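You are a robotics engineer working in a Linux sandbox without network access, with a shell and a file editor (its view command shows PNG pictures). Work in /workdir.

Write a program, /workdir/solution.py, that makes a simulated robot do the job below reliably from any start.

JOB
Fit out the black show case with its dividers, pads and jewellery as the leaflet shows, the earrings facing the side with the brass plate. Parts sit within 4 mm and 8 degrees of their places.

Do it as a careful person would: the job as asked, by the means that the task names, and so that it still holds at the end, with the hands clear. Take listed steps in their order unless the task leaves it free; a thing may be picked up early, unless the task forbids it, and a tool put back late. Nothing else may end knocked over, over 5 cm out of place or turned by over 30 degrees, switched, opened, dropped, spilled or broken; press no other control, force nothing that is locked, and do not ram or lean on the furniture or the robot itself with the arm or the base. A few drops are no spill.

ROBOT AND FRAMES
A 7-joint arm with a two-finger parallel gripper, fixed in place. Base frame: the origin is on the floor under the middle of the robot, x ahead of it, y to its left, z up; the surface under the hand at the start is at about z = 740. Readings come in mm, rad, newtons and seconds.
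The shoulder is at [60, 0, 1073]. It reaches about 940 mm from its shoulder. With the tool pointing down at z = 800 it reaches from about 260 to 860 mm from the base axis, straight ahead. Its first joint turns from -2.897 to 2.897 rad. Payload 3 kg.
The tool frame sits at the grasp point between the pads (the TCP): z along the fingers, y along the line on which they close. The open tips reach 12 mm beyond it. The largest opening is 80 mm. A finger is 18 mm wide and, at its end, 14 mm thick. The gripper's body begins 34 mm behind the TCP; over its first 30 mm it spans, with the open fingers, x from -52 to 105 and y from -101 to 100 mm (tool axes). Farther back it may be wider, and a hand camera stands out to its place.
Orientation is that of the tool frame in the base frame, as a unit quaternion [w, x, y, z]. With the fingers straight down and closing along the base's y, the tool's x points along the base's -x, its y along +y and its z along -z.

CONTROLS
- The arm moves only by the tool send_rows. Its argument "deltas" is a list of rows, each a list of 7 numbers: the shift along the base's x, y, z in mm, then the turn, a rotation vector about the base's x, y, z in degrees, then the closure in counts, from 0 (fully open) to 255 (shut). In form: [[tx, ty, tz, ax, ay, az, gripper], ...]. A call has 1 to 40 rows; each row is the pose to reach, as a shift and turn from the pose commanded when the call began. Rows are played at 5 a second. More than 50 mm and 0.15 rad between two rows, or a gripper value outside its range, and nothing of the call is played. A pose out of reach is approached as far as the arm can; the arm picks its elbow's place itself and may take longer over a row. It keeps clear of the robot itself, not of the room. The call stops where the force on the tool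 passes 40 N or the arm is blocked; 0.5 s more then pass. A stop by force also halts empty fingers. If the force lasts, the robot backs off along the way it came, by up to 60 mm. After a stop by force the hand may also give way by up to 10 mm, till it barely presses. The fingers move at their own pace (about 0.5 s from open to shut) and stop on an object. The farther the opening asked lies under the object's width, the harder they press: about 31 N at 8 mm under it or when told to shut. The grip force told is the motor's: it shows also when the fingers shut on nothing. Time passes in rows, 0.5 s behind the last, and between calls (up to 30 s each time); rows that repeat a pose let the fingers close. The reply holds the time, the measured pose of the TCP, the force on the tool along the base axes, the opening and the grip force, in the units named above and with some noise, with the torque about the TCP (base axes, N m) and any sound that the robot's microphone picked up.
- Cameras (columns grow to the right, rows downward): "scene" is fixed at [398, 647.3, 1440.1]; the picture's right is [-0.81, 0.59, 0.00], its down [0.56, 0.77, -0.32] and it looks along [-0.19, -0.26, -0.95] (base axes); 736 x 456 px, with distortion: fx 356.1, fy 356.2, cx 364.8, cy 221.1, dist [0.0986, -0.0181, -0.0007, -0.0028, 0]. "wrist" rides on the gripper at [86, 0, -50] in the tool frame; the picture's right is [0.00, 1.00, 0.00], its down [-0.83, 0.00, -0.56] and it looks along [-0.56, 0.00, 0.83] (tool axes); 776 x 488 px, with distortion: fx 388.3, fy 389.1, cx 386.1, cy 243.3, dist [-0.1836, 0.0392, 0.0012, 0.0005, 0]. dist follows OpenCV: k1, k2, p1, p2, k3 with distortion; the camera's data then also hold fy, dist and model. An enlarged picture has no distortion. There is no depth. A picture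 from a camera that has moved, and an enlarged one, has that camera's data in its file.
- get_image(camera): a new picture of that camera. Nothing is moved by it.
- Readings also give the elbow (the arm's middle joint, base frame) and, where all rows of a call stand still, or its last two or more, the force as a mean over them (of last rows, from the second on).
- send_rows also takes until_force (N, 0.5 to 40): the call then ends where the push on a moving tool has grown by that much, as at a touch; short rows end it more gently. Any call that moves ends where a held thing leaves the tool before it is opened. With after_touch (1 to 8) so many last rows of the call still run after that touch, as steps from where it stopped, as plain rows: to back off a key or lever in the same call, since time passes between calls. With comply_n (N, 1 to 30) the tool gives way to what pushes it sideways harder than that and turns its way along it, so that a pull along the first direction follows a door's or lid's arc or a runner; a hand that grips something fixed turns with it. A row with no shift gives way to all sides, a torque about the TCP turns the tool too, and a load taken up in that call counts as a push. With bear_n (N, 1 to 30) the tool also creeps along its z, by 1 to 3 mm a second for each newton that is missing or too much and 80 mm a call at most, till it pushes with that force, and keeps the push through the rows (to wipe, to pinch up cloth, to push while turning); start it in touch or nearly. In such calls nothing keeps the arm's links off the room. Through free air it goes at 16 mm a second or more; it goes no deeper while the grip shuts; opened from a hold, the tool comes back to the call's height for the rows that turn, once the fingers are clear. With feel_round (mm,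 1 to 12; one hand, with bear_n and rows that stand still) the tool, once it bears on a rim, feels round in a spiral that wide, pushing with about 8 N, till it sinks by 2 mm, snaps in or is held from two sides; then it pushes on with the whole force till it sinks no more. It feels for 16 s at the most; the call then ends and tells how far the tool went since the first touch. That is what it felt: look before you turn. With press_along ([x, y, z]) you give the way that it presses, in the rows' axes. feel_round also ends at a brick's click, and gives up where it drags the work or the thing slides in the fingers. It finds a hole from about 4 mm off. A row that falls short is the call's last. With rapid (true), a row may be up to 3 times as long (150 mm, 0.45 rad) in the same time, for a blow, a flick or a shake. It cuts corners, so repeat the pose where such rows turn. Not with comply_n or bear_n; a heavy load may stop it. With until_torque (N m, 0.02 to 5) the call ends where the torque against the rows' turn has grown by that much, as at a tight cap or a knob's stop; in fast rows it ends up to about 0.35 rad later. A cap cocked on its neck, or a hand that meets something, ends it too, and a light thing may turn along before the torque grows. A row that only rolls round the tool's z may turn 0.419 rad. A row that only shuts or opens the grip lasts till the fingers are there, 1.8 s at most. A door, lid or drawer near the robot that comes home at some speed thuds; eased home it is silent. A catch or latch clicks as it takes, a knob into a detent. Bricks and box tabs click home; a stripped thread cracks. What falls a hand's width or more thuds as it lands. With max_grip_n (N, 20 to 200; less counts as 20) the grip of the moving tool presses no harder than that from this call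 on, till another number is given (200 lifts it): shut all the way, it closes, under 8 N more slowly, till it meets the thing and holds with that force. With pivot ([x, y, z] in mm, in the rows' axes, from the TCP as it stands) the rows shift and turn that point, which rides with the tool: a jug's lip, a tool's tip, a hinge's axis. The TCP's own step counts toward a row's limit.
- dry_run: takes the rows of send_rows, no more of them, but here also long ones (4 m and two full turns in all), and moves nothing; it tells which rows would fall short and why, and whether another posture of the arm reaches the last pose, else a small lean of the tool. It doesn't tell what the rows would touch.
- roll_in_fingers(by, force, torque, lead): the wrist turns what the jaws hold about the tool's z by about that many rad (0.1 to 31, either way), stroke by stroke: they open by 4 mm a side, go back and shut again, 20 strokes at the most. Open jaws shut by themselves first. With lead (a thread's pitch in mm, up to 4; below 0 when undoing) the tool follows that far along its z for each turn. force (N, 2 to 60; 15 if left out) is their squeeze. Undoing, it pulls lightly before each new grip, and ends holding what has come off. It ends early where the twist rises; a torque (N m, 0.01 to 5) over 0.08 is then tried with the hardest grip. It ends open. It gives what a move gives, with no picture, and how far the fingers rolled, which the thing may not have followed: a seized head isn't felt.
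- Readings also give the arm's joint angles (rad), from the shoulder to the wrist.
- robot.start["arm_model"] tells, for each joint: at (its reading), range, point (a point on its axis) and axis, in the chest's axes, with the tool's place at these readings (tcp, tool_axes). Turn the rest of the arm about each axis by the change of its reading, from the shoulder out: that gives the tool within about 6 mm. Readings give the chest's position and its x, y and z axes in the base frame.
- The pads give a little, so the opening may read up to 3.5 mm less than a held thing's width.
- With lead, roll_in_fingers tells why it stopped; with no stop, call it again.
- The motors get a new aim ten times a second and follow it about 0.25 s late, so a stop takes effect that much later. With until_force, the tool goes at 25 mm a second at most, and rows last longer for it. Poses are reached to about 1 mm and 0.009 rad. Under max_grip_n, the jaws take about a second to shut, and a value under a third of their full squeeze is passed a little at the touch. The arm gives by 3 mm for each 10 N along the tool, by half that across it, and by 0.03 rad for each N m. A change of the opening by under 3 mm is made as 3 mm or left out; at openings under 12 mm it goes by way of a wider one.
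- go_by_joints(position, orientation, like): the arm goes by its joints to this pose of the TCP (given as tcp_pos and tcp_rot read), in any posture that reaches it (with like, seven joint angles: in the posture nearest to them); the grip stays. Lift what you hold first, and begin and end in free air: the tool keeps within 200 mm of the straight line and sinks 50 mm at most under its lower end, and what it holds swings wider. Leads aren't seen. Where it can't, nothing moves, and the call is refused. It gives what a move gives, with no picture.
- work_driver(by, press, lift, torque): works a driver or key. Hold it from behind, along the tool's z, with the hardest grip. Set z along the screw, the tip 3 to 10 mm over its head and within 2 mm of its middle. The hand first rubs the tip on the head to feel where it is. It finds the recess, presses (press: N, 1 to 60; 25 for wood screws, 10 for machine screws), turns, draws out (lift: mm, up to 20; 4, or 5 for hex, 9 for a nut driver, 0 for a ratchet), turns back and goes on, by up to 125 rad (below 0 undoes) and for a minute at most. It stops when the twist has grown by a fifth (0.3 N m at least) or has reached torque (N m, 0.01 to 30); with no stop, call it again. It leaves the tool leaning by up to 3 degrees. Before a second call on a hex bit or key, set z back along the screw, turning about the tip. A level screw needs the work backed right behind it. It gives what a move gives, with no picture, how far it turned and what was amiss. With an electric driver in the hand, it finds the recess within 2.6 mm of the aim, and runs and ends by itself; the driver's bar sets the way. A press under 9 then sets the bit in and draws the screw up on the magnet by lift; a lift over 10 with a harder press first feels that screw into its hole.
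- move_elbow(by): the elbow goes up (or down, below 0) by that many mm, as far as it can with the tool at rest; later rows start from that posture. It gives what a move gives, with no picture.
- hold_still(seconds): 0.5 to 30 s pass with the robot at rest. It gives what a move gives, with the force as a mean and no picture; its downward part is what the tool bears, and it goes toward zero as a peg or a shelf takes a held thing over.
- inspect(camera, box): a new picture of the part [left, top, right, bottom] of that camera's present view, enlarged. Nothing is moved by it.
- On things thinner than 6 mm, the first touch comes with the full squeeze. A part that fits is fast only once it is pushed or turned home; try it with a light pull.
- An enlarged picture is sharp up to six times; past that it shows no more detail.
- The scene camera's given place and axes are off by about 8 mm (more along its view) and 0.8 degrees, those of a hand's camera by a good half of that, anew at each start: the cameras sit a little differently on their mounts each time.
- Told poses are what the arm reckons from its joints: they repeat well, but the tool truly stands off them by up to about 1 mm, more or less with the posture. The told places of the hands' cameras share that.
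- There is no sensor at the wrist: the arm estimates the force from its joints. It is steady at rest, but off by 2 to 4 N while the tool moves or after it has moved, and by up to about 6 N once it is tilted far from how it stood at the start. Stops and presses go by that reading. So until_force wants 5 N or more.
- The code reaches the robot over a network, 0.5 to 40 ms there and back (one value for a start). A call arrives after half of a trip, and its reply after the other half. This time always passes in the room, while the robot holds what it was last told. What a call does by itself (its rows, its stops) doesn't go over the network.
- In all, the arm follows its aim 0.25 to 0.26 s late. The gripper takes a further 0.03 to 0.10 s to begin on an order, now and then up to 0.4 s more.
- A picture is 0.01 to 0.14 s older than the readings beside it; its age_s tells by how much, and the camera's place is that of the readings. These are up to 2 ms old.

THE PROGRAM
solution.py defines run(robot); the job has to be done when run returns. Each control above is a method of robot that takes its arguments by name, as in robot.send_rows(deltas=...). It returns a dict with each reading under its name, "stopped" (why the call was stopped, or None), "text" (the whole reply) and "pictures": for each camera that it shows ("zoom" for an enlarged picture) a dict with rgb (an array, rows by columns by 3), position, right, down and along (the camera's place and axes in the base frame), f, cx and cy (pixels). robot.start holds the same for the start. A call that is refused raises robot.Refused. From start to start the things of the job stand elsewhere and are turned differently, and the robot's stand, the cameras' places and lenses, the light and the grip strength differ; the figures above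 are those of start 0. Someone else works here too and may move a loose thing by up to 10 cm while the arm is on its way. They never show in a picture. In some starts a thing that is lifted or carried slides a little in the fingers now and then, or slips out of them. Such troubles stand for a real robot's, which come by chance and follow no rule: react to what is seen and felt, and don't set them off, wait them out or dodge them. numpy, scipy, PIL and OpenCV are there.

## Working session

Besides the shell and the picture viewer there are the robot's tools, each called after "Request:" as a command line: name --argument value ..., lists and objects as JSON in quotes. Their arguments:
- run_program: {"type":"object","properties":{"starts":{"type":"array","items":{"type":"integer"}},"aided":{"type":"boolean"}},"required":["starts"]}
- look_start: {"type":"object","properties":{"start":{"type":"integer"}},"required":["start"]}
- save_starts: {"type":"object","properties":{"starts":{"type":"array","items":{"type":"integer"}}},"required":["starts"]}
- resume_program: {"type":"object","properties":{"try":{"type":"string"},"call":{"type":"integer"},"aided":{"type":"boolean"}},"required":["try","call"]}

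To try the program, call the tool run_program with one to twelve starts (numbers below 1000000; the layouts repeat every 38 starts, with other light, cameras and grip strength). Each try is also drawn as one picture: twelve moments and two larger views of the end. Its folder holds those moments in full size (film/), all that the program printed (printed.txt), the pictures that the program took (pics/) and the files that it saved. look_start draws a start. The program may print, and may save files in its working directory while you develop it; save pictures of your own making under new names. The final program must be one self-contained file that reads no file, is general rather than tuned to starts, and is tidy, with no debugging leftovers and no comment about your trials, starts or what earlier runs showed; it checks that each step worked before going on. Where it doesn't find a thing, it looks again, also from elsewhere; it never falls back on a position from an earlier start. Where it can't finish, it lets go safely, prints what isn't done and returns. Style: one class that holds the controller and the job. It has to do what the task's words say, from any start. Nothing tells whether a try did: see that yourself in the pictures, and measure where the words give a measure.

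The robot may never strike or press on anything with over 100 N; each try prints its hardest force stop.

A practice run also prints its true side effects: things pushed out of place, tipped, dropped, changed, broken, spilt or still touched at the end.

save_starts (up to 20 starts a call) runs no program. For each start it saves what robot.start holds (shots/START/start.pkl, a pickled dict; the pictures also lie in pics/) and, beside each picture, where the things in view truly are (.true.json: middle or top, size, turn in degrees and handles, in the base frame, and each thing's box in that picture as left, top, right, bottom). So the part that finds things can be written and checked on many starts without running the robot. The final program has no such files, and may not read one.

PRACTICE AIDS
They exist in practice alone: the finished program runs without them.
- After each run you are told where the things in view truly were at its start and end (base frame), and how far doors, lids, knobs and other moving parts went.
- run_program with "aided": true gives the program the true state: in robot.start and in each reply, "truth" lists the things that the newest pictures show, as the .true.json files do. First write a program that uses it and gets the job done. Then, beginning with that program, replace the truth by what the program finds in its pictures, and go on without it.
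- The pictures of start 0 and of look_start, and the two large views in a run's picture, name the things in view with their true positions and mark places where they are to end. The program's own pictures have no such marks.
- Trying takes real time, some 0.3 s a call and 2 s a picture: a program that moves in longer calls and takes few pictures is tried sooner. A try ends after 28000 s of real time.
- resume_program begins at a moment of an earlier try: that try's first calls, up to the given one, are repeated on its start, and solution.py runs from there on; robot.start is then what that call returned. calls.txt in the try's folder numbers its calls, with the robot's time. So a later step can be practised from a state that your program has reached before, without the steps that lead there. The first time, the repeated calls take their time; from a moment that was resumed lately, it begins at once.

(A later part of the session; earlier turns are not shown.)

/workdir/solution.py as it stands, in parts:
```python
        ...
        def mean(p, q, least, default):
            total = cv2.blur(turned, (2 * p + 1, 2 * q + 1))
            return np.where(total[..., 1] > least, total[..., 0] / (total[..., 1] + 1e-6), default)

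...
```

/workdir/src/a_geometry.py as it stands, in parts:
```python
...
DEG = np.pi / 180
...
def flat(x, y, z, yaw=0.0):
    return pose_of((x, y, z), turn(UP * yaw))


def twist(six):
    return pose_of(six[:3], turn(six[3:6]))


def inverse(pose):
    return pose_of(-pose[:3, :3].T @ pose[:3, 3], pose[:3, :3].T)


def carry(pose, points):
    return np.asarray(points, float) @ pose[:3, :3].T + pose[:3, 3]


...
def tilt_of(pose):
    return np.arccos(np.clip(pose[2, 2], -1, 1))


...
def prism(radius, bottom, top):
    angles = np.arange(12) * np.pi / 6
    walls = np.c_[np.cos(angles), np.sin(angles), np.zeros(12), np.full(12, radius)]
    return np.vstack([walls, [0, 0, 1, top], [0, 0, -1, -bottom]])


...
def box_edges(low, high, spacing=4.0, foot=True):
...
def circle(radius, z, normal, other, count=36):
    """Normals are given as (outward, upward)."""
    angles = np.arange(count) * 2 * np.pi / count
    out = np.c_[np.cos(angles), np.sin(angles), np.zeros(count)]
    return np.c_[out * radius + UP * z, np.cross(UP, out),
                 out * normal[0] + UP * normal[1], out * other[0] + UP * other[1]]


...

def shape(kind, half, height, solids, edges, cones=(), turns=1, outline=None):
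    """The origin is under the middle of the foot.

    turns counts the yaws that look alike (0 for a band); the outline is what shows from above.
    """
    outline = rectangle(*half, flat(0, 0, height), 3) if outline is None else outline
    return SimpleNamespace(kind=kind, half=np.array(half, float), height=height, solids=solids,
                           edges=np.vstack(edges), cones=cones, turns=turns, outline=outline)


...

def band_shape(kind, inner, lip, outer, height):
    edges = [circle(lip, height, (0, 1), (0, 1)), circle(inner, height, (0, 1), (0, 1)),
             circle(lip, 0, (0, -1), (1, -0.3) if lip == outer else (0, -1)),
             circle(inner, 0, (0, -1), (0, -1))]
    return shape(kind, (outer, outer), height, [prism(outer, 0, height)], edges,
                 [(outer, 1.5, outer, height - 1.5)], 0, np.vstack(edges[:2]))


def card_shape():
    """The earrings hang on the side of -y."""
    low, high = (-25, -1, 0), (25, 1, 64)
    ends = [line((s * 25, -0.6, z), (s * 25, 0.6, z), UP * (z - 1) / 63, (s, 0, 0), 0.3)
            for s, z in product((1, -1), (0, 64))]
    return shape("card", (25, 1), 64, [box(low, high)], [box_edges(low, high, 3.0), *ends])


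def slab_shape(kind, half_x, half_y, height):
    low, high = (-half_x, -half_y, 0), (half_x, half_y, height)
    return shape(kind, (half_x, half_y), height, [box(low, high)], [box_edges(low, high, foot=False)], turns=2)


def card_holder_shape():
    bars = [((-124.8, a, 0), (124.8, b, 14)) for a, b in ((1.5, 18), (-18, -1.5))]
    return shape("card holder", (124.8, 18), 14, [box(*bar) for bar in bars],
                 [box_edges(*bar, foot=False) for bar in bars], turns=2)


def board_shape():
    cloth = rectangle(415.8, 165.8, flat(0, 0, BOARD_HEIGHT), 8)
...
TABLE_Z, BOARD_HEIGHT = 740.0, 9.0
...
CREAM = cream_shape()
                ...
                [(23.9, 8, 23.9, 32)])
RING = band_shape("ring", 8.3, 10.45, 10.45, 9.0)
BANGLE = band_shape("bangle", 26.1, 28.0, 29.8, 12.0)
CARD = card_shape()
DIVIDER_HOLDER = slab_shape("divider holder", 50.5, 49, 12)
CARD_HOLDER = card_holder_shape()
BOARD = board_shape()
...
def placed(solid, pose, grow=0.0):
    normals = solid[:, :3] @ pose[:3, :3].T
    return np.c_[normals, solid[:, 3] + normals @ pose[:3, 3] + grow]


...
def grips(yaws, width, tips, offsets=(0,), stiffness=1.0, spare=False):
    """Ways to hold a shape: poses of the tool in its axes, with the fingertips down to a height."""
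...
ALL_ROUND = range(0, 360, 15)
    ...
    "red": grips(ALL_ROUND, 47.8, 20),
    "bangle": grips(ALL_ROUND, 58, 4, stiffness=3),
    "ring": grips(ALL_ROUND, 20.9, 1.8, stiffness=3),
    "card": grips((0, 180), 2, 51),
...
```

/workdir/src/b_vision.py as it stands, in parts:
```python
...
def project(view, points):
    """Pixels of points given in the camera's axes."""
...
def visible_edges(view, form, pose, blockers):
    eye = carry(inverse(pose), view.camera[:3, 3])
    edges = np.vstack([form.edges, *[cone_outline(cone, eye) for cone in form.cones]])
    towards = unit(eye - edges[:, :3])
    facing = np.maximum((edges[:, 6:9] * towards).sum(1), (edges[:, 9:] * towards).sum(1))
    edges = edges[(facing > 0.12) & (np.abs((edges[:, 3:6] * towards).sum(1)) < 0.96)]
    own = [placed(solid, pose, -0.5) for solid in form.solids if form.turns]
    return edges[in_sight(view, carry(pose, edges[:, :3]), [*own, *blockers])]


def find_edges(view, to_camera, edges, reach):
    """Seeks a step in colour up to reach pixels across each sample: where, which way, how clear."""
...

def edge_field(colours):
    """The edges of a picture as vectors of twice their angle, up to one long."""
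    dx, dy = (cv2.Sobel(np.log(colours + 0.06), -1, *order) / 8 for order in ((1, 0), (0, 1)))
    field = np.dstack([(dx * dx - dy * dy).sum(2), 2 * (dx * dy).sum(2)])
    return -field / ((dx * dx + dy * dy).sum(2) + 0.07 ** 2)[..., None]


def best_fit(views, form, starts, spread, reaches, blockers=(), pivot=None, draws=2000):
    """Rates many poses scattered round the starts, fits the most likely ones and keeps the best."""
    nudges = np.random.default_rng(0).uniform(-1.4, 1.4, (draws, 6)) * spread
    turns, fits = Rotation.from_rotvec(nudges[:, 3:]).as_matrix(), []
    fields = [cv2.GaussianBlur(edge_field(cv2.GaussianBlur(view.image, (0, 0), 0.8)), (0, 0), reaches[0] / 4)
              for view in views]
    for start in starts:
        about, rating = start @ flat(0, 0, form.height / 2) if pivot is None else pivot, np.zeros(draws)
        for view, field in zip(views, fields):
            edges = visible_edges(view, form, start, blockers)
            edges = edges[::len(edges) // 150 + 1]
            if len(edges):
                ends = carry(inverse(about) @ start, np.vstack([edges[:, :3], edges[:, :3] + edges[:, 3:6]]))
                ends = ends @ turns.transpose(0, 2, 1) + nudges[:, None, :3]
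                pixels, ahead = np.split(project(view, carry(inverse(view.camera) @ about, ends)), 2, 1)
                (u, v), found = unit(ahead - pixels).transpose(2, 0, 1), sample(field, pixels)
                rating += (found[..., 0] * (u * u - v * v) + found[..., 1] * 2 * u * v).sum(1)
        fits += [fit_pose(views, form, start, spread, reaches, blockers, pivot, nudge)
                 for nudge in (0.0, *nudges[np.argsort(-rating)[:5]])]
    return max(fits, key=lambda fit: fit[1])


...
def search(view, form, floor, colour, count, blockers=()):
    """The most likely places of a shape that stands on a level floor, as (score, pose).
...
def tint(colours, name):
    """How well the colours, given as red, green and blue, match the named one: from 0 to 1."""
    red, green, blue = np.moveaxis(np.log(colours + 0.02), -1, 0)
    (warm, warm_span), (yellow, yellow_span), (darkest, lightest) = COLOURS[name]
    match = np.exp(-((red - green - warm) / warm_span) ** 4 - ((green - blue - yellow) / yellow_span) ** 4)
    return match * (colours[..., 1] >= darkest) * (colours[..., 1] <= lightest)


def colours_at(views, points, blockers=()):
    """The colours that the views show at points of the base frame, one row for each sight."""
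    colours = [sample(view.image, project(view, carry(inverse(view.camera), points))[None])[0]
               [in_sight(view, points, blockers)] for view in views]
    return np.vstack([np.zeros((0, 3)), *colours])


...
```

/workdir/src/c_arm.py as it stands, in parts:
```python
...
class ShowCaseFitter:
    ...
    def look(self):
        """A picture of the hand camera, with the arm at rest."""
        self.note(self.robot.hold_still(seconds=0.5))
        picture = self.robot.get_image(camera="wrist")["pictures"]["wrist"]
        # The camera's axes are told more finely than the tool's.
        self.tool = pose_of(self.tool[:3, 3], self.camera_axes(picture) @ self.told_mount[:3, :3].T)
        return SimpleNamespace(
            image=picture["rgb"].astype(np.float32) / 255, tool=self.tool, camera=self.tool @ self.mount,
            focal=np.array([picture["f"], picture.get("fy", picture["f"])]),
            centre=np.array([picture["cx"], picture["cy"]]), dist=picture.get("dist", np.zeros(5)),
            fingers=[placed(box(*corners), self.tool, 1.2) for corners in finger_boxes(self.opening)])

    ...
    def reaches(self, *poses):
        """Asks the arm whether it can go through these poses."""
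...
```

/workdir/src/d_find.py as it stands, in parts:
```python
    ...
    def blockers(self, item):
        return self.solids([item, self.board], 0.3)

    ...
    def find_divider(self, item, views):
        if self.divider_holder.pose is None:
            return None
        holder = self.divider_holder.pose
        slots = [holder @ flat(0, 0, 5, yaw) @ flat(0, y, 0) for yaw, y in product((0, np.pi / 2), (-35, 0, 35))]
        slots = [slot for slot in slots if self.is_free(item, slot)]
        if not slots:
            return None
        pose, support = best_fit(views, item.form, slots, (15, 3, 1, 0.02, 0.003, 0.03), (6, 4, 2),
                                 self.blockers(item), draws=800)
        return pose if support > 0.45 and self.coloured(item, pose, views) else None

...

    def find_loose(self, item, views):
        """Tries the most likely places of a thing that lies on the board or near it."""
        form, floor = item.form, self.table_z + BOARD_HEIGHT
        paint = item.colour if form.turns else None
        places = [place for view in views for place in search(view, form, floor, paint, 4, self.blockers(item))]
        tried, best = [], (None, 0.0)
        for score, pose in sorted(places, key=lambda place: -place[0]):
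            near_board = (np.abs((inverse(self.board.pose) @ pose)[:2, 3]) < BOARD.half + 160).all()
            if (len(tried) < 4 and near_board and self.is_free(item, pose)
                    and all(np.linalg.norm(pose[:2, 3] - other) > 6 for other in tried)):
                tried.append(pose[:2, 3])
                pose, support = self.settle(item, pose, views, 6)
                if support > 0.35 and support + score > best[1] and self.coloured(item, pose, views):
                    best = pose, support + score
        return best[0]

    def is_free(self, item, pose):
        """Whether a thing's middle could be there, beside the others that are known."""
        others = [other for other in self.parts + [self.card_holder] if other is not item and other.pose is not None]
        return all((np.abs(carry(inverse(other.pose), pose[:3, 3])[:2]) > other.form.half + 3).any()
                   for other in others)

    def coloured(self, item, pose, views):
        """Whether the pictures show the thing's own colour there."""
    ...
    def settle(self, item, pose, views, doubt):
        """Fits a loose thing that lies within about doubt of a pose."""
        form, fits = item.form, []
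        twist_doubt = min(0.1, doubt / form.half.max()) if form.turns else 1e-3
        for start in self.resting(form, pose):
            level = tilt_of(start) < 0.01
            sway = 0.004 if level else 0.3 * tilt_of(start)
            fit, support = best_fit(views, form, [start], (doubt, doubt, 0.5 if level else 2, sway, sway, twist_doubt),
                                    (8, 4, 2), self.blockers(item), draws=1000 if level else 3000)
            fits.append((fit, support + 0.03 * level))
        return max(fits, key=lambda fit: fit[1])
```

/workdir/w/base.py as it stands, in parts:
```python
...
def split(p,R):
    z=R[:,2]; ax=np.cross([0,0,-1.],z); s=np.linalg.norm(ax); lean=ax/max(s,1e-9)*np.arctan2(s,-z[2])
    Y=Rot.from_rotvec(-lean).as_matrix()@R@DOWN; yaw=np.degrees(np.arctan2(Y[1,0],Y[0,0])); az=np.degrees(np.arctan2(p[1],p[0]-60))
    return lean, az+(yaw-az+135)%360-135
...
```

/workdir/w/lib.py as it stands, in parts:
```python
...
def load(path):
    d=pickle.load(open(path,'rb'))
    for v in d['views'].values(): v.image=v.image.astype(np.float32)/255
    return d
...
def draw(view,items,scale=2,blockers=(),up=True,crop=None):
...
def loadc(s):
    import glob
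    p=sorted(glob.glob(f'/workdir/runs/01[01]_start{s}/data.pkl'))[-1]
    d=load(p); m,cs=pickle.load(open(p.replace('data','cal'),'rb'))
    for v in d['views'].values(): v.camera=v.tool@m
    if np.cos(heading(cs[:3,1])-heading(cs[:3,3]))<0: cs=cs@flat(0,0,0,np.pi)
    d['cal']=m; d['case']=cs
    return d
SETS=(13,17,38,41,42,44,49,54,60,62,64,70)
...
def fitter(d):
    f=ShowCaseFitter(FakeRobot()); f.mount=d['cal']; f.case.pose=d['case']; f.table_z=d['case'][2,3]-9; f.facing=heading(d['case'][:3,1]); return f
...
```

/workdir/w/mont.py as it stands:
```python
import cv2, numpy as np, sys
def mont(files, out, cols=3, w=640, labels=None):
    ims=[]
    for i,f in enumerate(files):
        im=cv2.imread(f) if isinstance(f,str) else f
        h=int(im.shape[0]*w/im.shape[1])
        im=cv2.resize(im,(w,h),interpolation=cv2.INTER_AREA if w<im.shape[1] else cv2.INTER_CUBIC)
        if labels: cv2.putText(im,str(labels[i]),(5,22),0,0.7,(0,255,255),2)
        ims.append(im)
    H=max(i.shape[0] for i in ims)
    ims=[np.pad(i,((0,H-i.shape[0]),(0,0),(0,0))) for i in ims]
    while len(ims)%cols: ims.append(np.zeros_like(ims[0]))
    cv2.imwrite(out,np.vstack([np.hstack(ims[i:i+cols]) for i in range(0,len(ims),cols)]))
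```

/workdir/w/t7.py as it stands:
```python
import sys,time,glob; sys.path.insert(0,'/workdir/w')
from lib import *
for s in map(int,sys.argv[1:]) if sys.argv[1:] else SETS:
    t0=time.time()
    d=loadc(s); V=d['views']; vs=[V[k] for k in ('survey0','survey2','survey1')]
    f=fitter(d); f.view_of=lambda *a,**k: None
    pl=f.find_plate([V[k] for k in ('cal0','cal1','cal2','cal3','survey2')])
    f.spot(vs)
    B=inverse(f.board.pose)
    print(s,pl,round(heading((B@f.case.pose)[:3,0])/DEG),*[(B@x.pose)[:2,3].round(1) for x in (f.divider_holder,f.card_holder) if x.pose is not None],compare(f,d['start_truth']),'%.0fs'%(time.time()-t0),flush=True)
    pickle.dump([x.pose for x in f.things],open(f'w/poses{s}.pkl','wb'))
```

View /workdir/w/m.png

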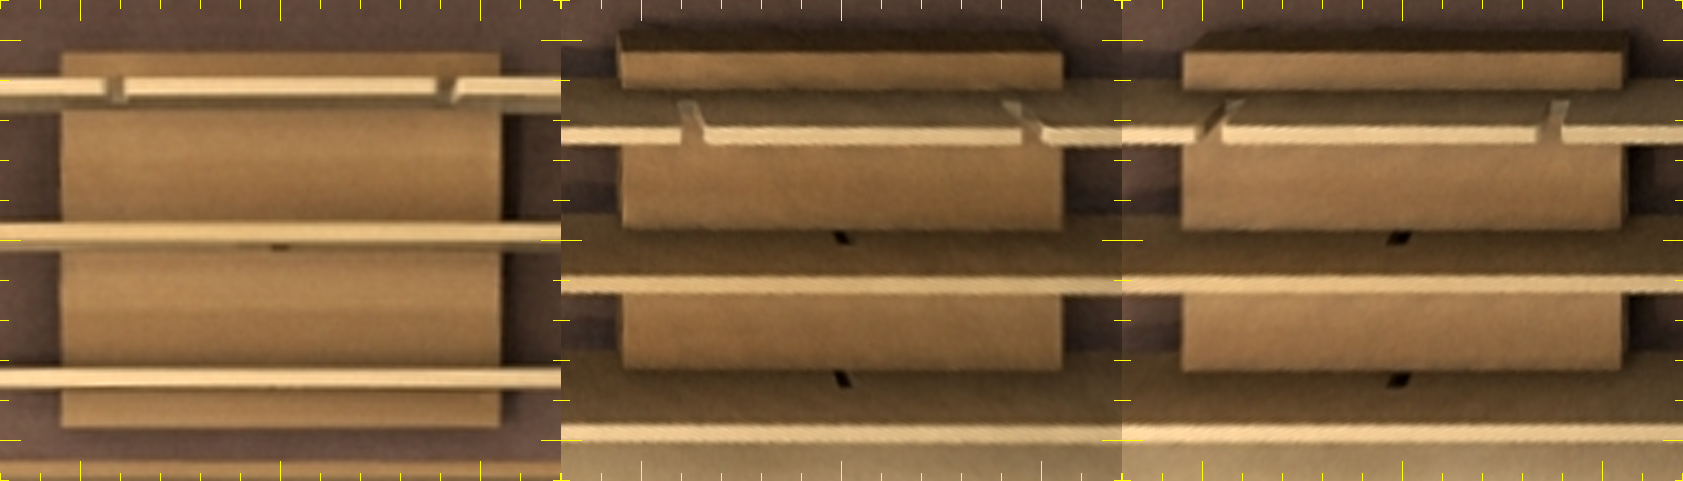

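```bash
cd /workdir; python - <<'EOF'
s=open('src/a_geometry.py').read()
s=s.replace('slab_shape("divider holder", 50.5, 49, 12)','slab_shape("divider holder", 55, 47, 12)')
open('src/a_geometry.py','w').write(s)
s=open('src/d_find.py').read()
s=s.replace('''        holder = self.divider_holder.pose
        slots = [holder @ flat(0, 0, 5, yaw) @ flat(0, y, 0) for yaw, y in product((0, np.pi / 2), (-35, 0, 35))]
''','''        slots = [self.divider_holder.pose @ flat(0, y, 5) for y in (-35, 0, 35)]
''')
i=s.index('    def find_loose'); j=s.index('    def is_free')
s=s[:i]+'''    def find_loose(self, item, views):
        """Tries the most likely places of a thing that lies on the board or near it."""
        form, places, tried = item.form, [], []
        for view in views:
            if form.kind not in view.places:
                view.places[form.kind] = search(view, form, self.table_z + BOARD_HEIGHT,
                                                item.colour if form.turns else None, 6, self.blockers(item))
            places += view.places[form.kind]
        for _, pose in sorted(places, key=lambda place: -place[0]):
            near_board = (np.abs((inverse(self.board.pose) @ pose)[:2, 3]) < BOARD.half + 160).all()
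            if (len(tried) < 4 and near_board and self.is_free(item, pose)
                    and all(np.linalg.norm(pose[:2, 3] - other) > 6 for other in tried)):
                tried.append(pose[:2, 3])
                pose, support = max((self.settle(item, pose @ flat(0, 0, 0, yaw), views, 5)
                                     for yaw in ((0, np.pi / 2) if form is CREAM else (0,))), key=lambda fit: fit[1])
                if support > 0.35 and self.coloured(item, pose, views):
                    return pose
        return None

'''+s[j:]
open('src/d_find.py','w').write(s)
s=open('src/c_arm.py').read()
s=s.replace('''dist=picture.get("dist", np.zeros(5)),
''','''dist=picture.get("dist", np.zeros(5)), places={},
''')
open('src/c_arm.py','w').write(s)
s=open('src/b_vision.py').read()
s=s.replace('''    fields = [cv2.GaussianBlur(edge_field(cv2.GaussianBlur(view.image, (0, 0), 0.8)), (0, 0), reaches[0] / 4)
              for view in views]
''','''    fields = [cv2.GaussianBlur(view.field, (0, 0), reaches[0] / 4) for view in views]
''')
s=s.replace('''    """The edges of a picture as vectors of twice their angle, up to one long."""
''','''    """The edges of a picture as vectors of twice their angle, up to one long."""
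    colours = cv2.GaussianBlur(colours, (0, 0), blur) if blur else colours
''').replace("def edge_field(colours):","def edge_field(colours, blur=0.0):")
open('src/b_vision.py','w').write(s)
s=open('src/c_arm.py').read()
s=s.replace('''        return SimpleNamespace(
            image=picture["rgb"].astype(np.float32) / 255, tool=self.tool,''','''        image = picture["rgb"].astype(np.float32) / 255
        return SimpleNamespace(
            image=image, field=edge_field(image, 0.8), tool=self.tool,''')
open('src/c_arm.py','w').write(s)
s=open('w/lib.py').read()
s=s.replace("    for v in d['views'].values(): v.image=v.image.astype(np.float32)/255","    for v in d['views'].values(): v.image=v.image.astype(np.float32)/255; v.places={}; v.field=edge_field(v.image,.8)")
open('w/lib.py','w').write(s)
EOF
cat > w/t8.py <<'EOF'
import sys,time,glob; sys.path.insert(0,'/workdir/w')
from lib import *
ims=[];lab=[]
for s in map(int,sys.argv[1:]) if sys.argv[1:] else SETS:
    d=loadc(s); V=d['views']; f=fitter(d)
    for x,p in zip(f.things,pickle.load(open(f'w/poses{s}.pkl','rb'))): x.pose=p
    for t in d['start_truth']:
        n='%s@%d'%(t['name'],t['centre'][0])
        if n+'a' not in V: continue
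        it=min([x for x in f.parts if x.pose is not None],key=lambda x:np.linalg.norm(x.pose[:3,3]-t['centre']))
        o='%d %-14s tilt %2d'%(s,it.name,t['tilt']); P=[]
        for ks in ('a','b','ab'):
            p,su=f.settle(it,it.pose,[V[n+k] for k in ks],3); P.append(p)
            o+=' | %s %.2f t%4.1f %s'%(ks,su,tilt_of(p)/DEG,(carry(p,(0,0,it.form.height/2))-t['centre']+[0,0,.7]).round(1))
        c=colours_at([V[n+'a']],carry(p,np.mean(np.split(it.form.outline[:,:3],2),0))) if not it.form.turns else None
        if c is not None: o+=' g%.2f s%.2f'%(tint(c,'gold').mean(),tint(c,'silver').mean())
        if t['tilt'] or s in (38,42): print(o)
        if t['tilt'] and len(ims)<32:
            for k in 'ab': ims.append(draw(V[n+k],[(it.form,p)],4 if it.form is RING else 2,crop=8)); lab.append(s)
mont(ims,'w/m.png',8,200,lab)
EOF
export OMP_NUM_THREADS=1 OPENBLAS_NUM_THREADS=1; python w/t7.py 13 17 38 41 42 44 > w/a.txt 2>&1 & python w/t7.py 49 54 60 62 64 70 > w/b.txt 2>&1; wait; cat w/a.txt w/b.txt | sed 's/\[\(black\|teal\|pink\) card [^]]*\][^]]*\]//g'; python w/t8.py
```

```text
13 True 0 [  -0.1 -109.9] [279.3 114.6]  [gold bangle [-1.  -1.9 -2.4] y0.0 t16/17]    20s
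17 False -7 [  -0.3 -109.9] [279.5 114.6]    21s
38 True 0 [  -0.4 -110. ] [279.6  96.8]  MISSING:black card   20s
41 True 0 [  -0.3 -110. ] [279.7  95.2]  [cream [-0.4 -1.7  1.5] y0.4 t7/8] [gold bangle [ 0.3 -0.3 -2.2] y0.0 t18/12] MISSING:black card  MISSING:pink card 22s
42 True 0 [  -0.6 -110.1] [279.3 114.8]  [cream [-1.1 -0.5  2.1] y0.2 t0/0] [cream [-0.7  0.8  1.6] y0.4 t0/0] [silver bangle [-0.   0.2 -0.9] y0.0 t16/13] [gold bangle [ 0.5  0.4 -1.5] y-0.0 t16/13]   23s
44 True 0 [  -0.3 -110. ] [279.9 114.7]  [gold bangle [ 2.5 -1.9 -0.1] y-0.0 t0/0] 24s
49 True 0 [  -0.3 -109.9] [279.6 114.9]  [gold ring [-0.5  0.6 -0.3] y0.0 t27/33]    23s
54 True 0 [  -0.7 -109.7] [279.7 114.8]  [cream [0.5 0.1 1.9] y0.0 t0/0] [cream [-0.9 -1.1  2.5] y0.0 t7/6] [silver bangle [ 1.7 -0.5 -1.3] y-0.0 t19/17] [gold ring [0.1 0.9 1.8] y-0.0 t0/0] 23s
60 True 0 [  -0.3 -110. ] [279.4 114.8]  [silver bangle [ 0.9  0.8 -1.4] y0.0 t0/0] [gold ring [-0.4  0.1 -0.6] y-0.0 t30/34]    20s
62 True 0 [  -0.1 -109.9] [279.7 114.7]  [gold bangle [ 0.4 -0.5 -1.8] y-0.0 t19/16]   22s
64 True 0 [  -0.5 -110. ] [279.5 114.7]  [blue [-0.   0.6 -1.8] y0.5 t0/0] [silver bangle [-0.3  0.6 -1.5] y-0.0 t16/13] [gold bangle [ 0.5 -0.3 -2.4] y0.0 t17/14] [silver ring [-0.   0.5 -1.6] y0.0 t28/34]    22s
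70 True 0 [  -0.1 -110. ] [279.7 114.7]  [silver bangle [ 1.1 -0.3 -0.5] y-0.0 t17/12] [gold bangle [ 0.1 -0.5 -2.2] y0.0 t19/18] 25s
13 cream          tilt  9 | a 0.95 t 8.8 [-0.4 -0.7 -0.8] | b 0.78 t 9.0 [ 0.3 -0.9  0. ] | ab 0.82 t 8.6 [-0.4 -0.6 -0.7]
13 gold bangle    tilt 17 | a 0.78 t13.3 [ 0.3  0.9 -5.3] | b 0.94 t17.0 [-1.9  0.  -4.9] | ab 0.71 t20.2 [ 0.1 -1.4 -0.6] g0.89 s0.00
13 silver ring    tilt 33 | a 0.96 t26.8 [-2.  -1.2  2.5] | b 0.92 t31.4 [ 0.7 -2.1  5.2] | ab 0.68 t28.2 [-0.7 -1.   0.1] g0.01 s1.00
17 gold ring      tilt 43 | a 0.94 t36.7 [-0.6 -1.5  2.4] | b 0.89 t40.9 [ 0.6 -1.8  5.6] | ab 0.68 t38.0 [ 0.6 -1.2  0.6] g0.97 s0.00
38 gold ring      tilt  0 | a 0.57 t 0.0 [ 0.7 -0.5  0.5] | b 0.49 t 0.0 [0.9 0.6 0.5] | ab 0.56 t 0.1 [ 1.  -0.6  1.4] g0.97 s0.00
38 silver ring    tilt  0 | a 0.93 t34.0 [-0.2 -0.1  7.1] | b 0.97 t 6.4 [-0.  -1.4  5. ] | ab 0.70 t20.2 [0.2 0.  2.9] g0.03 s0.96
41 cream          tilt  8 | a 0.83 t 7.6 [-0.2 -1.2  0.5] | b 0.85 t 7.7 [ 0.1 -0.6 -0.2] | ab 0.83 t 7.6 [ 0.  -0.7 -0. ]
41 gold bangle    tilt 12 | a 0.94 t11.2 [ 0.4  2.  -5.8] | b 0.86 t11.9 [-1.4  0.3 -5.2] | ab 0.70 t14.4 [ 0.6 -0.6 -1.3] g0.57 s0.27
42 gold ring      tilt  0 | a 0.53 t 0.0 [-0.2  0.1  1.1] | b 0.51 t 0.0 [-0.1  0.6  1.2] | ab 0.52 t 0.0 [-0.1  0.5  1.2] g0.95 s0.00
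42 gold bangle    tilt 13 | a 0.68 t 9.3 [ 0.3  0.3 -1.9] | b 0.76 t11.6 [-1.9  2.2 -5.5] | ab 0.59 t10.6 [ 0.2  0.8 -1. ] g0.93 s0.00
42 silver ring    tilt  0 | a 0.51 t 0.0 [0.6 0.7 1.1] | b 0.47 t 0.0 [0.5 0.3 1.1] | ab 0.53 t 0.1 [-0.1 -0.3  2.6] g0.02 s1.00
42 silver bangle  tilt 13 | a 0.57 t12.4 [ 2.2  0.1 -5.5] | b 0.68 t12.4 [ 0.5  1.7 -4.8] | ab 0.52 t 8.4 [ 0.6 -0.2 -1.6] g0.01 s1.00
49 gold ring      tilt 33 | a 0.98 t24.7 [-3.  -0.8  5.1] | b 0.93 t31.1 [-0.5 -1.9  5.9] | ab 0.68 t28.5 [-0.9 -0.   0.9] g0.89 s0.00
54 cream          tilt  6 | a 0.95 t 6.6 [-0.4 -0.1  1.2] | b 0.83 t 6.6 [-0.3  0.   1.1] | ab 0.89 t 6.4 [-0.4 -0.   1.1]
54 silver bangle  tilt 17 | a 0.73 t16.5 [ 2.5 -0.4 -4. ] | b 0.71 t15.8 [ 0.9  1.5 -3.2] | ab 0.59 t17.8 [ 0.8 -0.4  0.4] g0.04 s0.90
60 gold ring      tilt 34 | a 0.93 t28.2 [-1.2 -2.   4.1] | b 0.88 t33.0 [ 0.9 -1.   3.9] | ab 0.66 t30.6 [-0.4 -0.7 -0.4] g0.49 s0.11
62 gold bangle    tilt 16 | a 0.88 t15.2 [ 1.7  0.9 -5.6] | b 0.88 t15.8 [ 0.8  1.9 -5.2] | ab 0.74 t10.2 [ 0.8  1.1 -3.9] g0.74 s0.10
64 gold bangle    tilt 14 | a 0.85 t13.1 [ 0.9  1.3 -6.7] | b 0.90 t13.4 [-1.6  0.2 -6.1] | ab 0.70 t16.1 [-0.  -1.3 -2. ] g0.72 s0.07
64 silver ring    tilt 34 | a 0.98 t26.0 [-2.  -0.9  3.6] | b 0.96 t32.1 [ 0.5 -2.6  5.4] | ab 0.69 t24.3 [-0.2 -0.8 -0.2] g0.01 s1.00
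64 silver bangle  tilt 13 | a 0.70 t11.9 [ 1.3  0.4 -5.5] | b 0.81 t13.0 [-0.3  1.9 -5. ] | ab 0.65 t 9.1 [ 0.3  1.  -2.2] g0.02 s1.00
70 gold bangle    tilt 18 | a 0.84 t13.1 [ 1.3  1.  -5.8] | b 0.89 t17.0 [-1.2  1.3 -5.4] | ab 0.71 t17.1 [-0.4  0.7 -2.9] g0.94 s0.00
70 silver bangle  tilt 12 | a 0.66 t 7.9 [ 1.1 -0.7 -2.8] | b 0.82 t12.0 [ 0.3  1.6 -4.7] | ab 0.65 t10.5 [ 0.9 -0.5 -0.9] g0.02 s0.98
```

View /workdir/w/m.png

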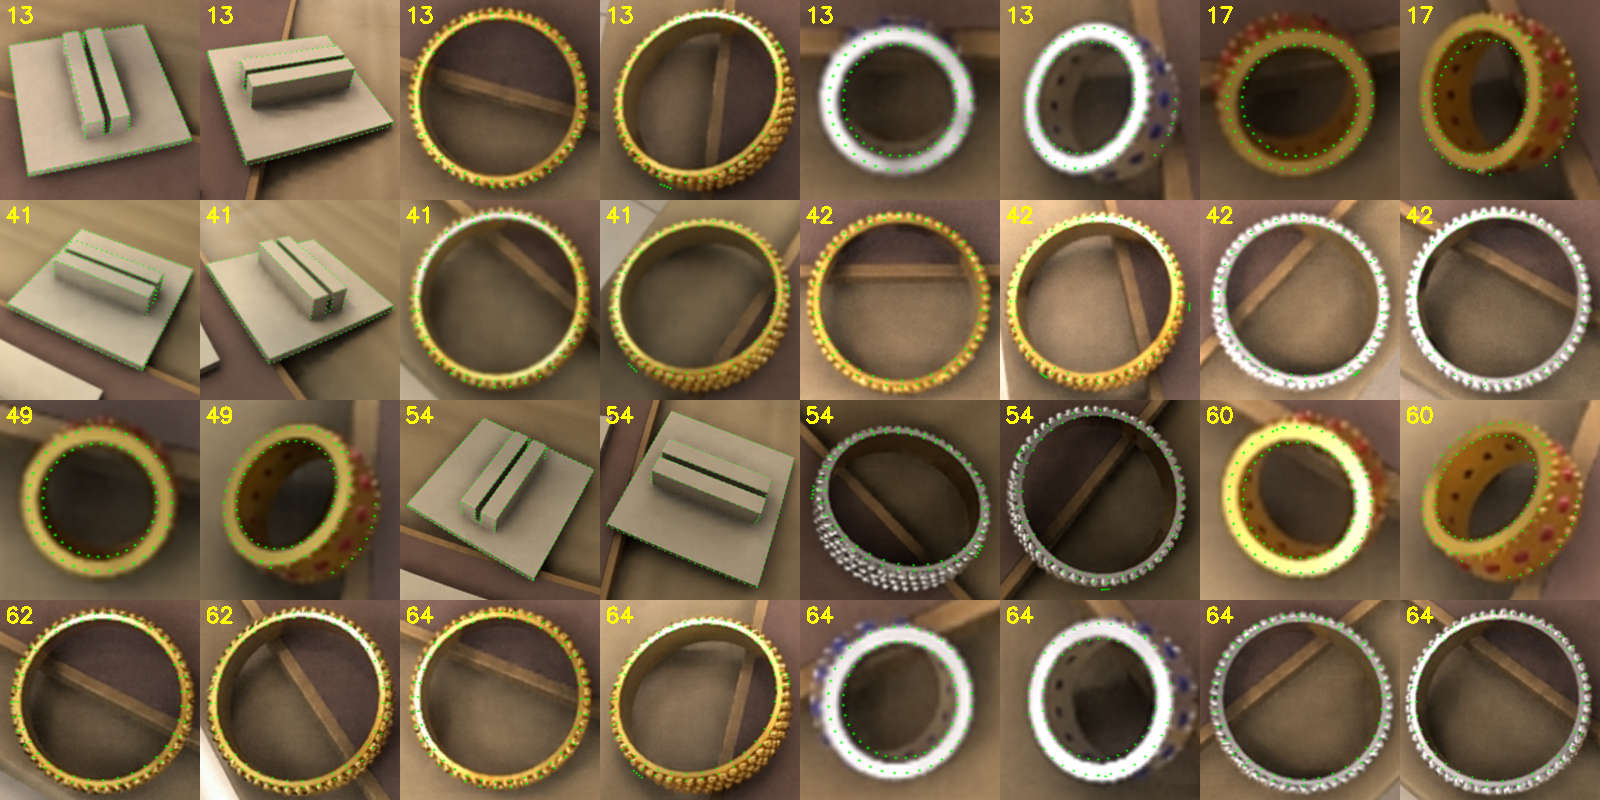

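```bash
cd /workdir; python - <<'EOF'
s=open('src/a_geometry.py').read()
i=s.index('def band_shape'); j=s.index('def card_shape')
s=s[:i]+'''def band_shape(kind, inner, lip, outer, height):
    top = [circle(lip, height, (0, 1), (0, 1)), circle(inner, height, (0, 1), (0, 1))]
    foot = [circle(inner, 0, (-1, 0), (-1, 0))] + [circle(outer, 0, (1, 0), (1, 0))] * (lip == outer)
    return shape(kind, (outer, outer), height, [prism(outer, 0, height)], top + foot, turns=0,
                 outline=np.vstack(top), bore=inner)


'''+s[j:]
s=s.replace("cones=(), turns=1, outline=None):","cones=(), turns=1, outline=None, bore=0.0):").replace("turns=turns, outline=outline)","turns=turns, outline=outline, bore=bore)")
open('src/a_geometry.py','w').write(s)
s=open('src/b_vision.py').read()
s=s.replace('''    edges = edges[(facing > 0.12) & (np.abs((edges[:, 3:6] * towards).sum(1)) < 0.96)]
    own = [placed(solid, pose, -0.5) for solid in form.solids if form.turns]
''','''    seen = (facing > 0.12) & (np.abs((edges[:, 3:6] * towards).sum(1)) < 0.96)
    if form.bore:
        at_top = edges[:, :2] + towards[:, :2] * (form.height - edges[:, 2:3]) / towards[:, 2:]
        seen &= (np.hypot(*edges[:, :2].T) > form.bore + 0.1) | (np.hypot(*at_top.T) < form.bore + 0.01)
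    edges, own = edges[seen], [placed(solid, pose, -0.5) for solid in form.solids if not form.bore]
''')
open('src/b_vision.py','w').write(s)
EOF
cat > w/t9.py <<'EOF'
import sys,time,glob; sys.path.insert(0,'/workdir/w')
from lib import *
R={'ring':[],'bangle':[]}
for s in SETS:
    d=loadc(s); V=d['views']; f=fitter(d)
    for x,p in zip(f.things,pickle.load(open(f'w/poses{s}.pkl','rb'))): x.pose=p
    for t in d['start_truth']:
        n='%s@%d'%(t['name'],t['centre'][0])
        if n+'a' not in V or 'pad' in n: continue
        it=min([x for x in f.parts if x.pose is not None],key=lambda x:np.linalg.norm(x.pose[:3,3]-t['centre']))
        vs=[V[n+'a'],V[n+'b']]; best=None
        for dims in ([(8.5,11,9)] if it.form.kind=='ring' else [(25.3,27.3,12),(25.3,28.5,12),(26.1,28,12)]):
            F=band_shape('x',dims[0],dims[1],dims[1] if it.form.kind=='ring' else 30,dims[2]); it.form=SimpleNamespace(**{**vars(F),'kind':it.form.kind})
            p=it.pose
            if t['tilt']==0: p=flat(*t['centre'][:2],t['foot_top_z'][0]-.7)
            p,su=best_fit(vs,F,[p],(2,2,2,.1 if t['tilt'] else .01,.1 if t['tilt'] else .01,.001),(6,4,2),draws=3000)
            E=[visible_edges(v,F,p,()) for v in vs]
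            x=np.zeros(9); D=np.array(dims,float)
            for it_ in range(3):
                def pts(e,x):
                    r=np.hypot(e[:,0],e[:,1]); inner=r<dims[0]+.05
                    k=np.where(inner,(dims[0]+x[6])/dims[0],(dims[1]+x[7])/dims[1])
                    q=e.copy(); q[:,:2]*=k[:,None]; q[:,2]=np.where(e[:,2]<1,-x[8],e[:,2]); q[:,:3]=carry(p@twist(x[:6]),q[:,:3]); q[:,3:6]=q[:,3:6]@p[:3,:3].T; return q
                H=[find_edges(v,inverse(v.camera),pts(e,x),2.5) for v,e in zip(vs,E)]
                res=lambda x:np.concatenate([((project(v,carry(inverse(v.camera),pts(e,x)[:,:3]))-h[0])*h[1]).sum(1)*h[2] for v,e,h in zip(vs,E,H)]+[[x[5]*100]])
                x=least_squares(res,x,loss='soft_l1',f_scale=.4).x
            sc=np.mean(np.concatenate([h[2] for h in H])*np.exp(-(res(x)[:-1]/.8)**2))
            if best is None or sc>best[0]: best=(sc,D+x[6:],tilt_of(p@twist(x[:6]))/DEG-t['tilt'],carry(p@twist(x[:6]),(0,0,(dims[2]-x[8])/2))[2]-t['centre'][2]+.7)
        R[it.form.kind].append(np.r_[best[0],best[1],best[2],best[3],t['tilt']])
for k,a in R.items():
    a=np.array(a); print(k,len(a),'median',np.median(a,0),'std',a.std(0)); 
    print(' leaning',np.median(a[a[:,-1]>0],0))
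print(np.array(R['bangle']))
EOF
python w/t9.py
```

```text
ring 24 median [ 0.87  8.81 11.14  8.39  0.5   0.34  0.  ] std [ 0.04  0.05  0.06  0.3   0.38  0.76 14.48]
 leaning [ 0.87  8.81 11.09  8.71  0.1  -0.48 34.  ]
bangle 10 median [ 0.73 25.32 27.76 11.75  0.07 -0.23 13.5 ] std [0.04 0.1  0.85 0.35 0.4  0.83 2.16]
 leaning [ 0.73 25.32 27.76 11.75  0.07 -0.23 13.5 ]
[[ 0.75 25.32 27.18 11.98  0.22  0.23 17.  ]
 [ 0.8  25.21 27.16 11.81 -0.12 -0.34 12.  ]
 [ 0.72 25.31 28.73 11.01  0.66 -0.2  13.  ]
 [ 0.67 25.37 28.91 10.93 -0.21 -0.48 13.  ]
 [ 0.73 25.39 28.33 11.65  0.09  1.44 17.  ]
 [ 0.82 25.1  26.71 11.83  0.47  1.23 16.  ]
 [ 0.79 25.26 26.99 11.92 -0.51 -1.05 14.  ]
 [ 0.73 25.47 28.79 11.53  0.06 -1.3  13.  ]
 [ 0.72 25.27 26.95 11.7  -0.71  0.02 18.  ]
 [ 0.74 25.35 28.58 11.88  0.24 -0.25 12.  ]]
```

```bash
cd /workdir; python - <<'EOF'
s=open('src/a_geometry.py').read()
s=s.replace('band_shape("ring", 8.3, 10.45, 10.45, 9.0)','band_shape("ring", 8.8, 11.1, 11.1, 8.8)').replace('band_shape("bangle", 26.1, 28.0, 29.8, 12.0)','band_shape("bangle", 25.3, 27.1, 29.3, 11.8)')
s=s.replace('grips(ALL_ROUND, 20.9,','grips(ALL_ROUND, 22.2,').replace('grips(ALL_ROUND, 58,','grips(ALL_ROUND, 57,')
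s=s.replace("[box_edges(*bar, foot=False) for bar in bars], turns=2)\n\n\ndef board","[box_edges(*bar) for bar in bars], turns=2)\n\n\ndef board")
open('src/a_geometry.py','w').write(s)
s=open('src/d_find.py').read()
s=s.replace('''                pose, support = max((self.settle(item, pose @ flat(0, 0, 0, yaw), views, 5)
''','''                doubt = 15 if form is CARD_HOLDER else 5
                pose, support = max((self.settle(item, pose @ flat(0, 0, 0, yaw), views, doubt)
''')
s=s.replace("twist_doubt = min(0.1, doubt / form.half.max()) if form.turns else 1e-3","twist_doubt = min(doubt, 4) / form.half.max() if form.turns else 1e-3")
open('src/d_find.py','w').write(s)
EOF
grep -n "for bar in bars" src/a_geometry.py
export OMP_NUM_THREADS=1 OPENBLAS_NUM_THREADS=1; python w/t7.py 13 17 38 41 42 44 > w/a.txt 2>&1 & python w/t7.py 49 54 60 62 64 70 > w/b.txt 2>&1; wait; cat w/a.txt w/b.txt | sed 's/\[\(black\|teal\|pink\) card [^]]*\][^]]*\]//g'; python w/t8.py | grep -v cream
```

```text
200:    return pad_shape("cream", 19, [box(*bar) for bar in bars],
201:                     [box_edges(*bar, 3.0, foot=False) for bar in bars], turns=2)
226:    return shape("card holder", (124.8, 18), 14, [box(*bar) for bar in bars],
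227:                 [box_edges(*bar) for bar in bars], turns=2)
13 True 0 [  -0.1 -109.9] [279.4 114.8]    20s
17 False -7 [  -0.3 -109.9] [279.7 114.9]   22s
38 True 0 [  -0.4 -110. ] [279.6 114.9]    25s
41 True 0 [  -0.3 -110. ] [279.6 114.7]  [cream [-0.4 -1.7  1.5] y0.4 t7/8] [silver bangle [ 2.3 -0.8 -0.6] y0.0 t0/0]   24s
42 True 0 [  -0.6 -110.1] [279.3 115. ]  [cream [-1.1 -0.5  2.1] y0.2 t0/0] [cream [-0.7  0.8  1.6] y0.4 t0/0] [silver bangle [-1.3 -1.3  0.3] y-0.0 t9/13]   23s
44 True 0 [  -0.3 -110. ] [279.9 114.9]  23s
49 True 0 [  -0.3 -109.9] [279.7 115. ]     22s
54 True 0 [  -0.7 -109.7] [279.8 115. ]  [cream [0.5 0.1 1.9] y0.0 t0/0] [cream [-0.6 -1.   2.5] y0.1 t7/6] [silver bangle [ 1.5 -1.1 -1.2] y-0.0 t18/17] [gold ring [0.  0.6 2. ] y0.0 t0/0] 26s
60 True 0 [  -0.3 -110. ] [279.5 115. ]     23s
62 True 0 [  -0.1 -109.9] [279.8 114.8]     23s
64 True 0 [  -0.5 -110. ] [279.6 115.1]  [blue [-0.   0.6 -1.8] y0.5 t0/0]    22s
70 True 0 [  -0.1 -110. ] [279.8 114.8]  24s
13 gold bangle    tilt 17 | a 0.74 t16.2 [-0.3 -0.7 -0.2] | b 0.88 t17.0 [-0.3 -1.   0.2] | ab 0.80 t17.0 [-0.3 -0.9  0.2] g0.88 s0.00
13 silver ring    tilt 33 | a 0.87 t34.0 [-0.6 -0.4 -0.4] | b 0.95 t33.3 [-0.6 -0.6 -0.5] | ab 0.89 t33.3 [-0.6 -0.5 -0.5] g0.01 s0.99
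17 gold ring      tilt 43 | a 0.92 t42.5 [ 0.2 -0.4  0.1] | b 0.95 t42.6 [-0.2  0.2  0.3] | ab 0.85 t41.9 [-0.1 -0.4  1.1] g0.97 s0.00
38 gold ring      tilt  0 | a 0.95 t 0.0 [0.8 0.3 0.2] | b 0.91 t 0.0 [0.8 0.  0.3] | ab 0.92 t 0.0 [0.8 0.1 0.4] g0.96 s0.00
38 silver ring    tilt  0 | a 0.92 t 0.0 [-0.3  0.2  0.3] | b 0.96 t 0.0 [-0.4 -0.   0.4] | ab 0.93 t 0.0 [-0.3  0.1  0.3] g0.03 s0.97
41 gold bangle    tilt 12 | a 0.84 t12.0 [ 0.3  0.1 -0.5] | b 0.84 t11.7 [ 0.2  0.  -0.8] | ab 0.83 t11.9 [ 0.3  0.  -0.5] g0.44 s0.29
42 gold ring      tilt  0 | a 0.90 t 0.0 [-0.7  0.6  0.9] | b 0.75 t 0.0 [-0.7  0.6  0.9] | ab 0.83 t 0.0 [-0.7  0.5  1. ] g0.96 s0.00
42 gold bangle    tilt 13 | a 0.59 t18.9 [-0.5  0.1  2.2] | b 0.77 t13.3 [-0.9  0.7 -0.8] | ab 0.71 t13.4 [-0.8  0.5 -0.2] g0.96 s0.00
42 silver ring    tilt  0 | a 0.92 t 0.0 [0.4 0.1 1. ] | b 0.93 t 0.0 [-0.1 -0.1  1.1] | ab 0.87 t 0.1 [ 0.  -0.1  1.4] g0.02 s1.00
42 silver bangle  tilt 13 | a 0.51 t12.9 [ 0.4  0.3 -0.5] | b 0.69 t13.3 [ 0.   0.3 -0.7] | ab 0.57 t13.1 [ 0.1  0.3 -0.1] g0.01 s1.00
49 gold ring      tilt 33 | a 0.96 t29.4 [-0.4  0.4 -1.5] | b 0.96 t32.5 [-0.7  0.5 -0.3] | ab 0.92 t32.7 [-0.7  0.3  0.1] g0.90 s0.00
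54 silver bangle  tilt 17 | a 0.74 t16.3 [ 0.7 -0.3  0.8] | b 0.70 t16.6 [ 0.5 -0.1  1.5] | ab 0.72 t16.6 [ 0.4 -0.2  1.6] g0.04 s0.91
60 gold ring      tilt 34 | a 0.94 t34.4 [-0.5 -0.1 -1.3] | b 0.91 t34.8 [-0.4 -0.3 -0.6] | ab 0.92 t34.6 [-0.5 -0.3 -0.8] g0.48 s0.10
62 gold bangle    tilt 16 | a 0.83 t16.5 [ 0.1  0.  -0.5] | b 0.87 t16.4 [-0.1  0.4 -0.5] | ab 0.81 t16.3 [-0.1  0.1 -0.2] g0.72 s0.10
64 gold bangle    tilt 14 | a 0.84 t13.7 [ 0.2 -0.4 -1.8] | b 0.86 t13.4 [ 0.  -0.7 -1.5] | ab 0.83 t13.5 [ 0.1 -0.7 -1.2] g0.68 s0.13
64 silver ring    tilt 34 | a 0.95 t34.3 [-0.  -0.2 -0.5] | b 0.95 t33.9 [ 0.2 -0.2 -0.9] | ab 0.94 t33.9 [ 0.2 -0.1 -1.1] g0.01 s0.99
64 silver bangle  tilt 13 | a 0.72 t12.6 [-0.6  0.3 -0.6] | b 0.80 t12.9 [-0.6  0.3 -0.6] | ab 0.76 t12.8 [-0.6  0.3 -0.7] g0.02 s1.00
70 gold bangle    tilt 18 | a 0.73 t17.6 [ 0.1 -0.1 -0.8] | b 0.83 t17.0 [-0.3 -0.2 -0.8] | ab 0.77 t17.0 [-0.2 -0.2 -0.4] g0.96 s0.00
70 silver bangle  tilt 12 | a 0.64 t11.5 [ 0.1 -0.2  0. ] | b 0.81 t11.8 [ 0.1 -0.1 -0.3] | ab 0.72 t11.7 [ 0.1 -0.2  0.1] g0.03 s0.98
```

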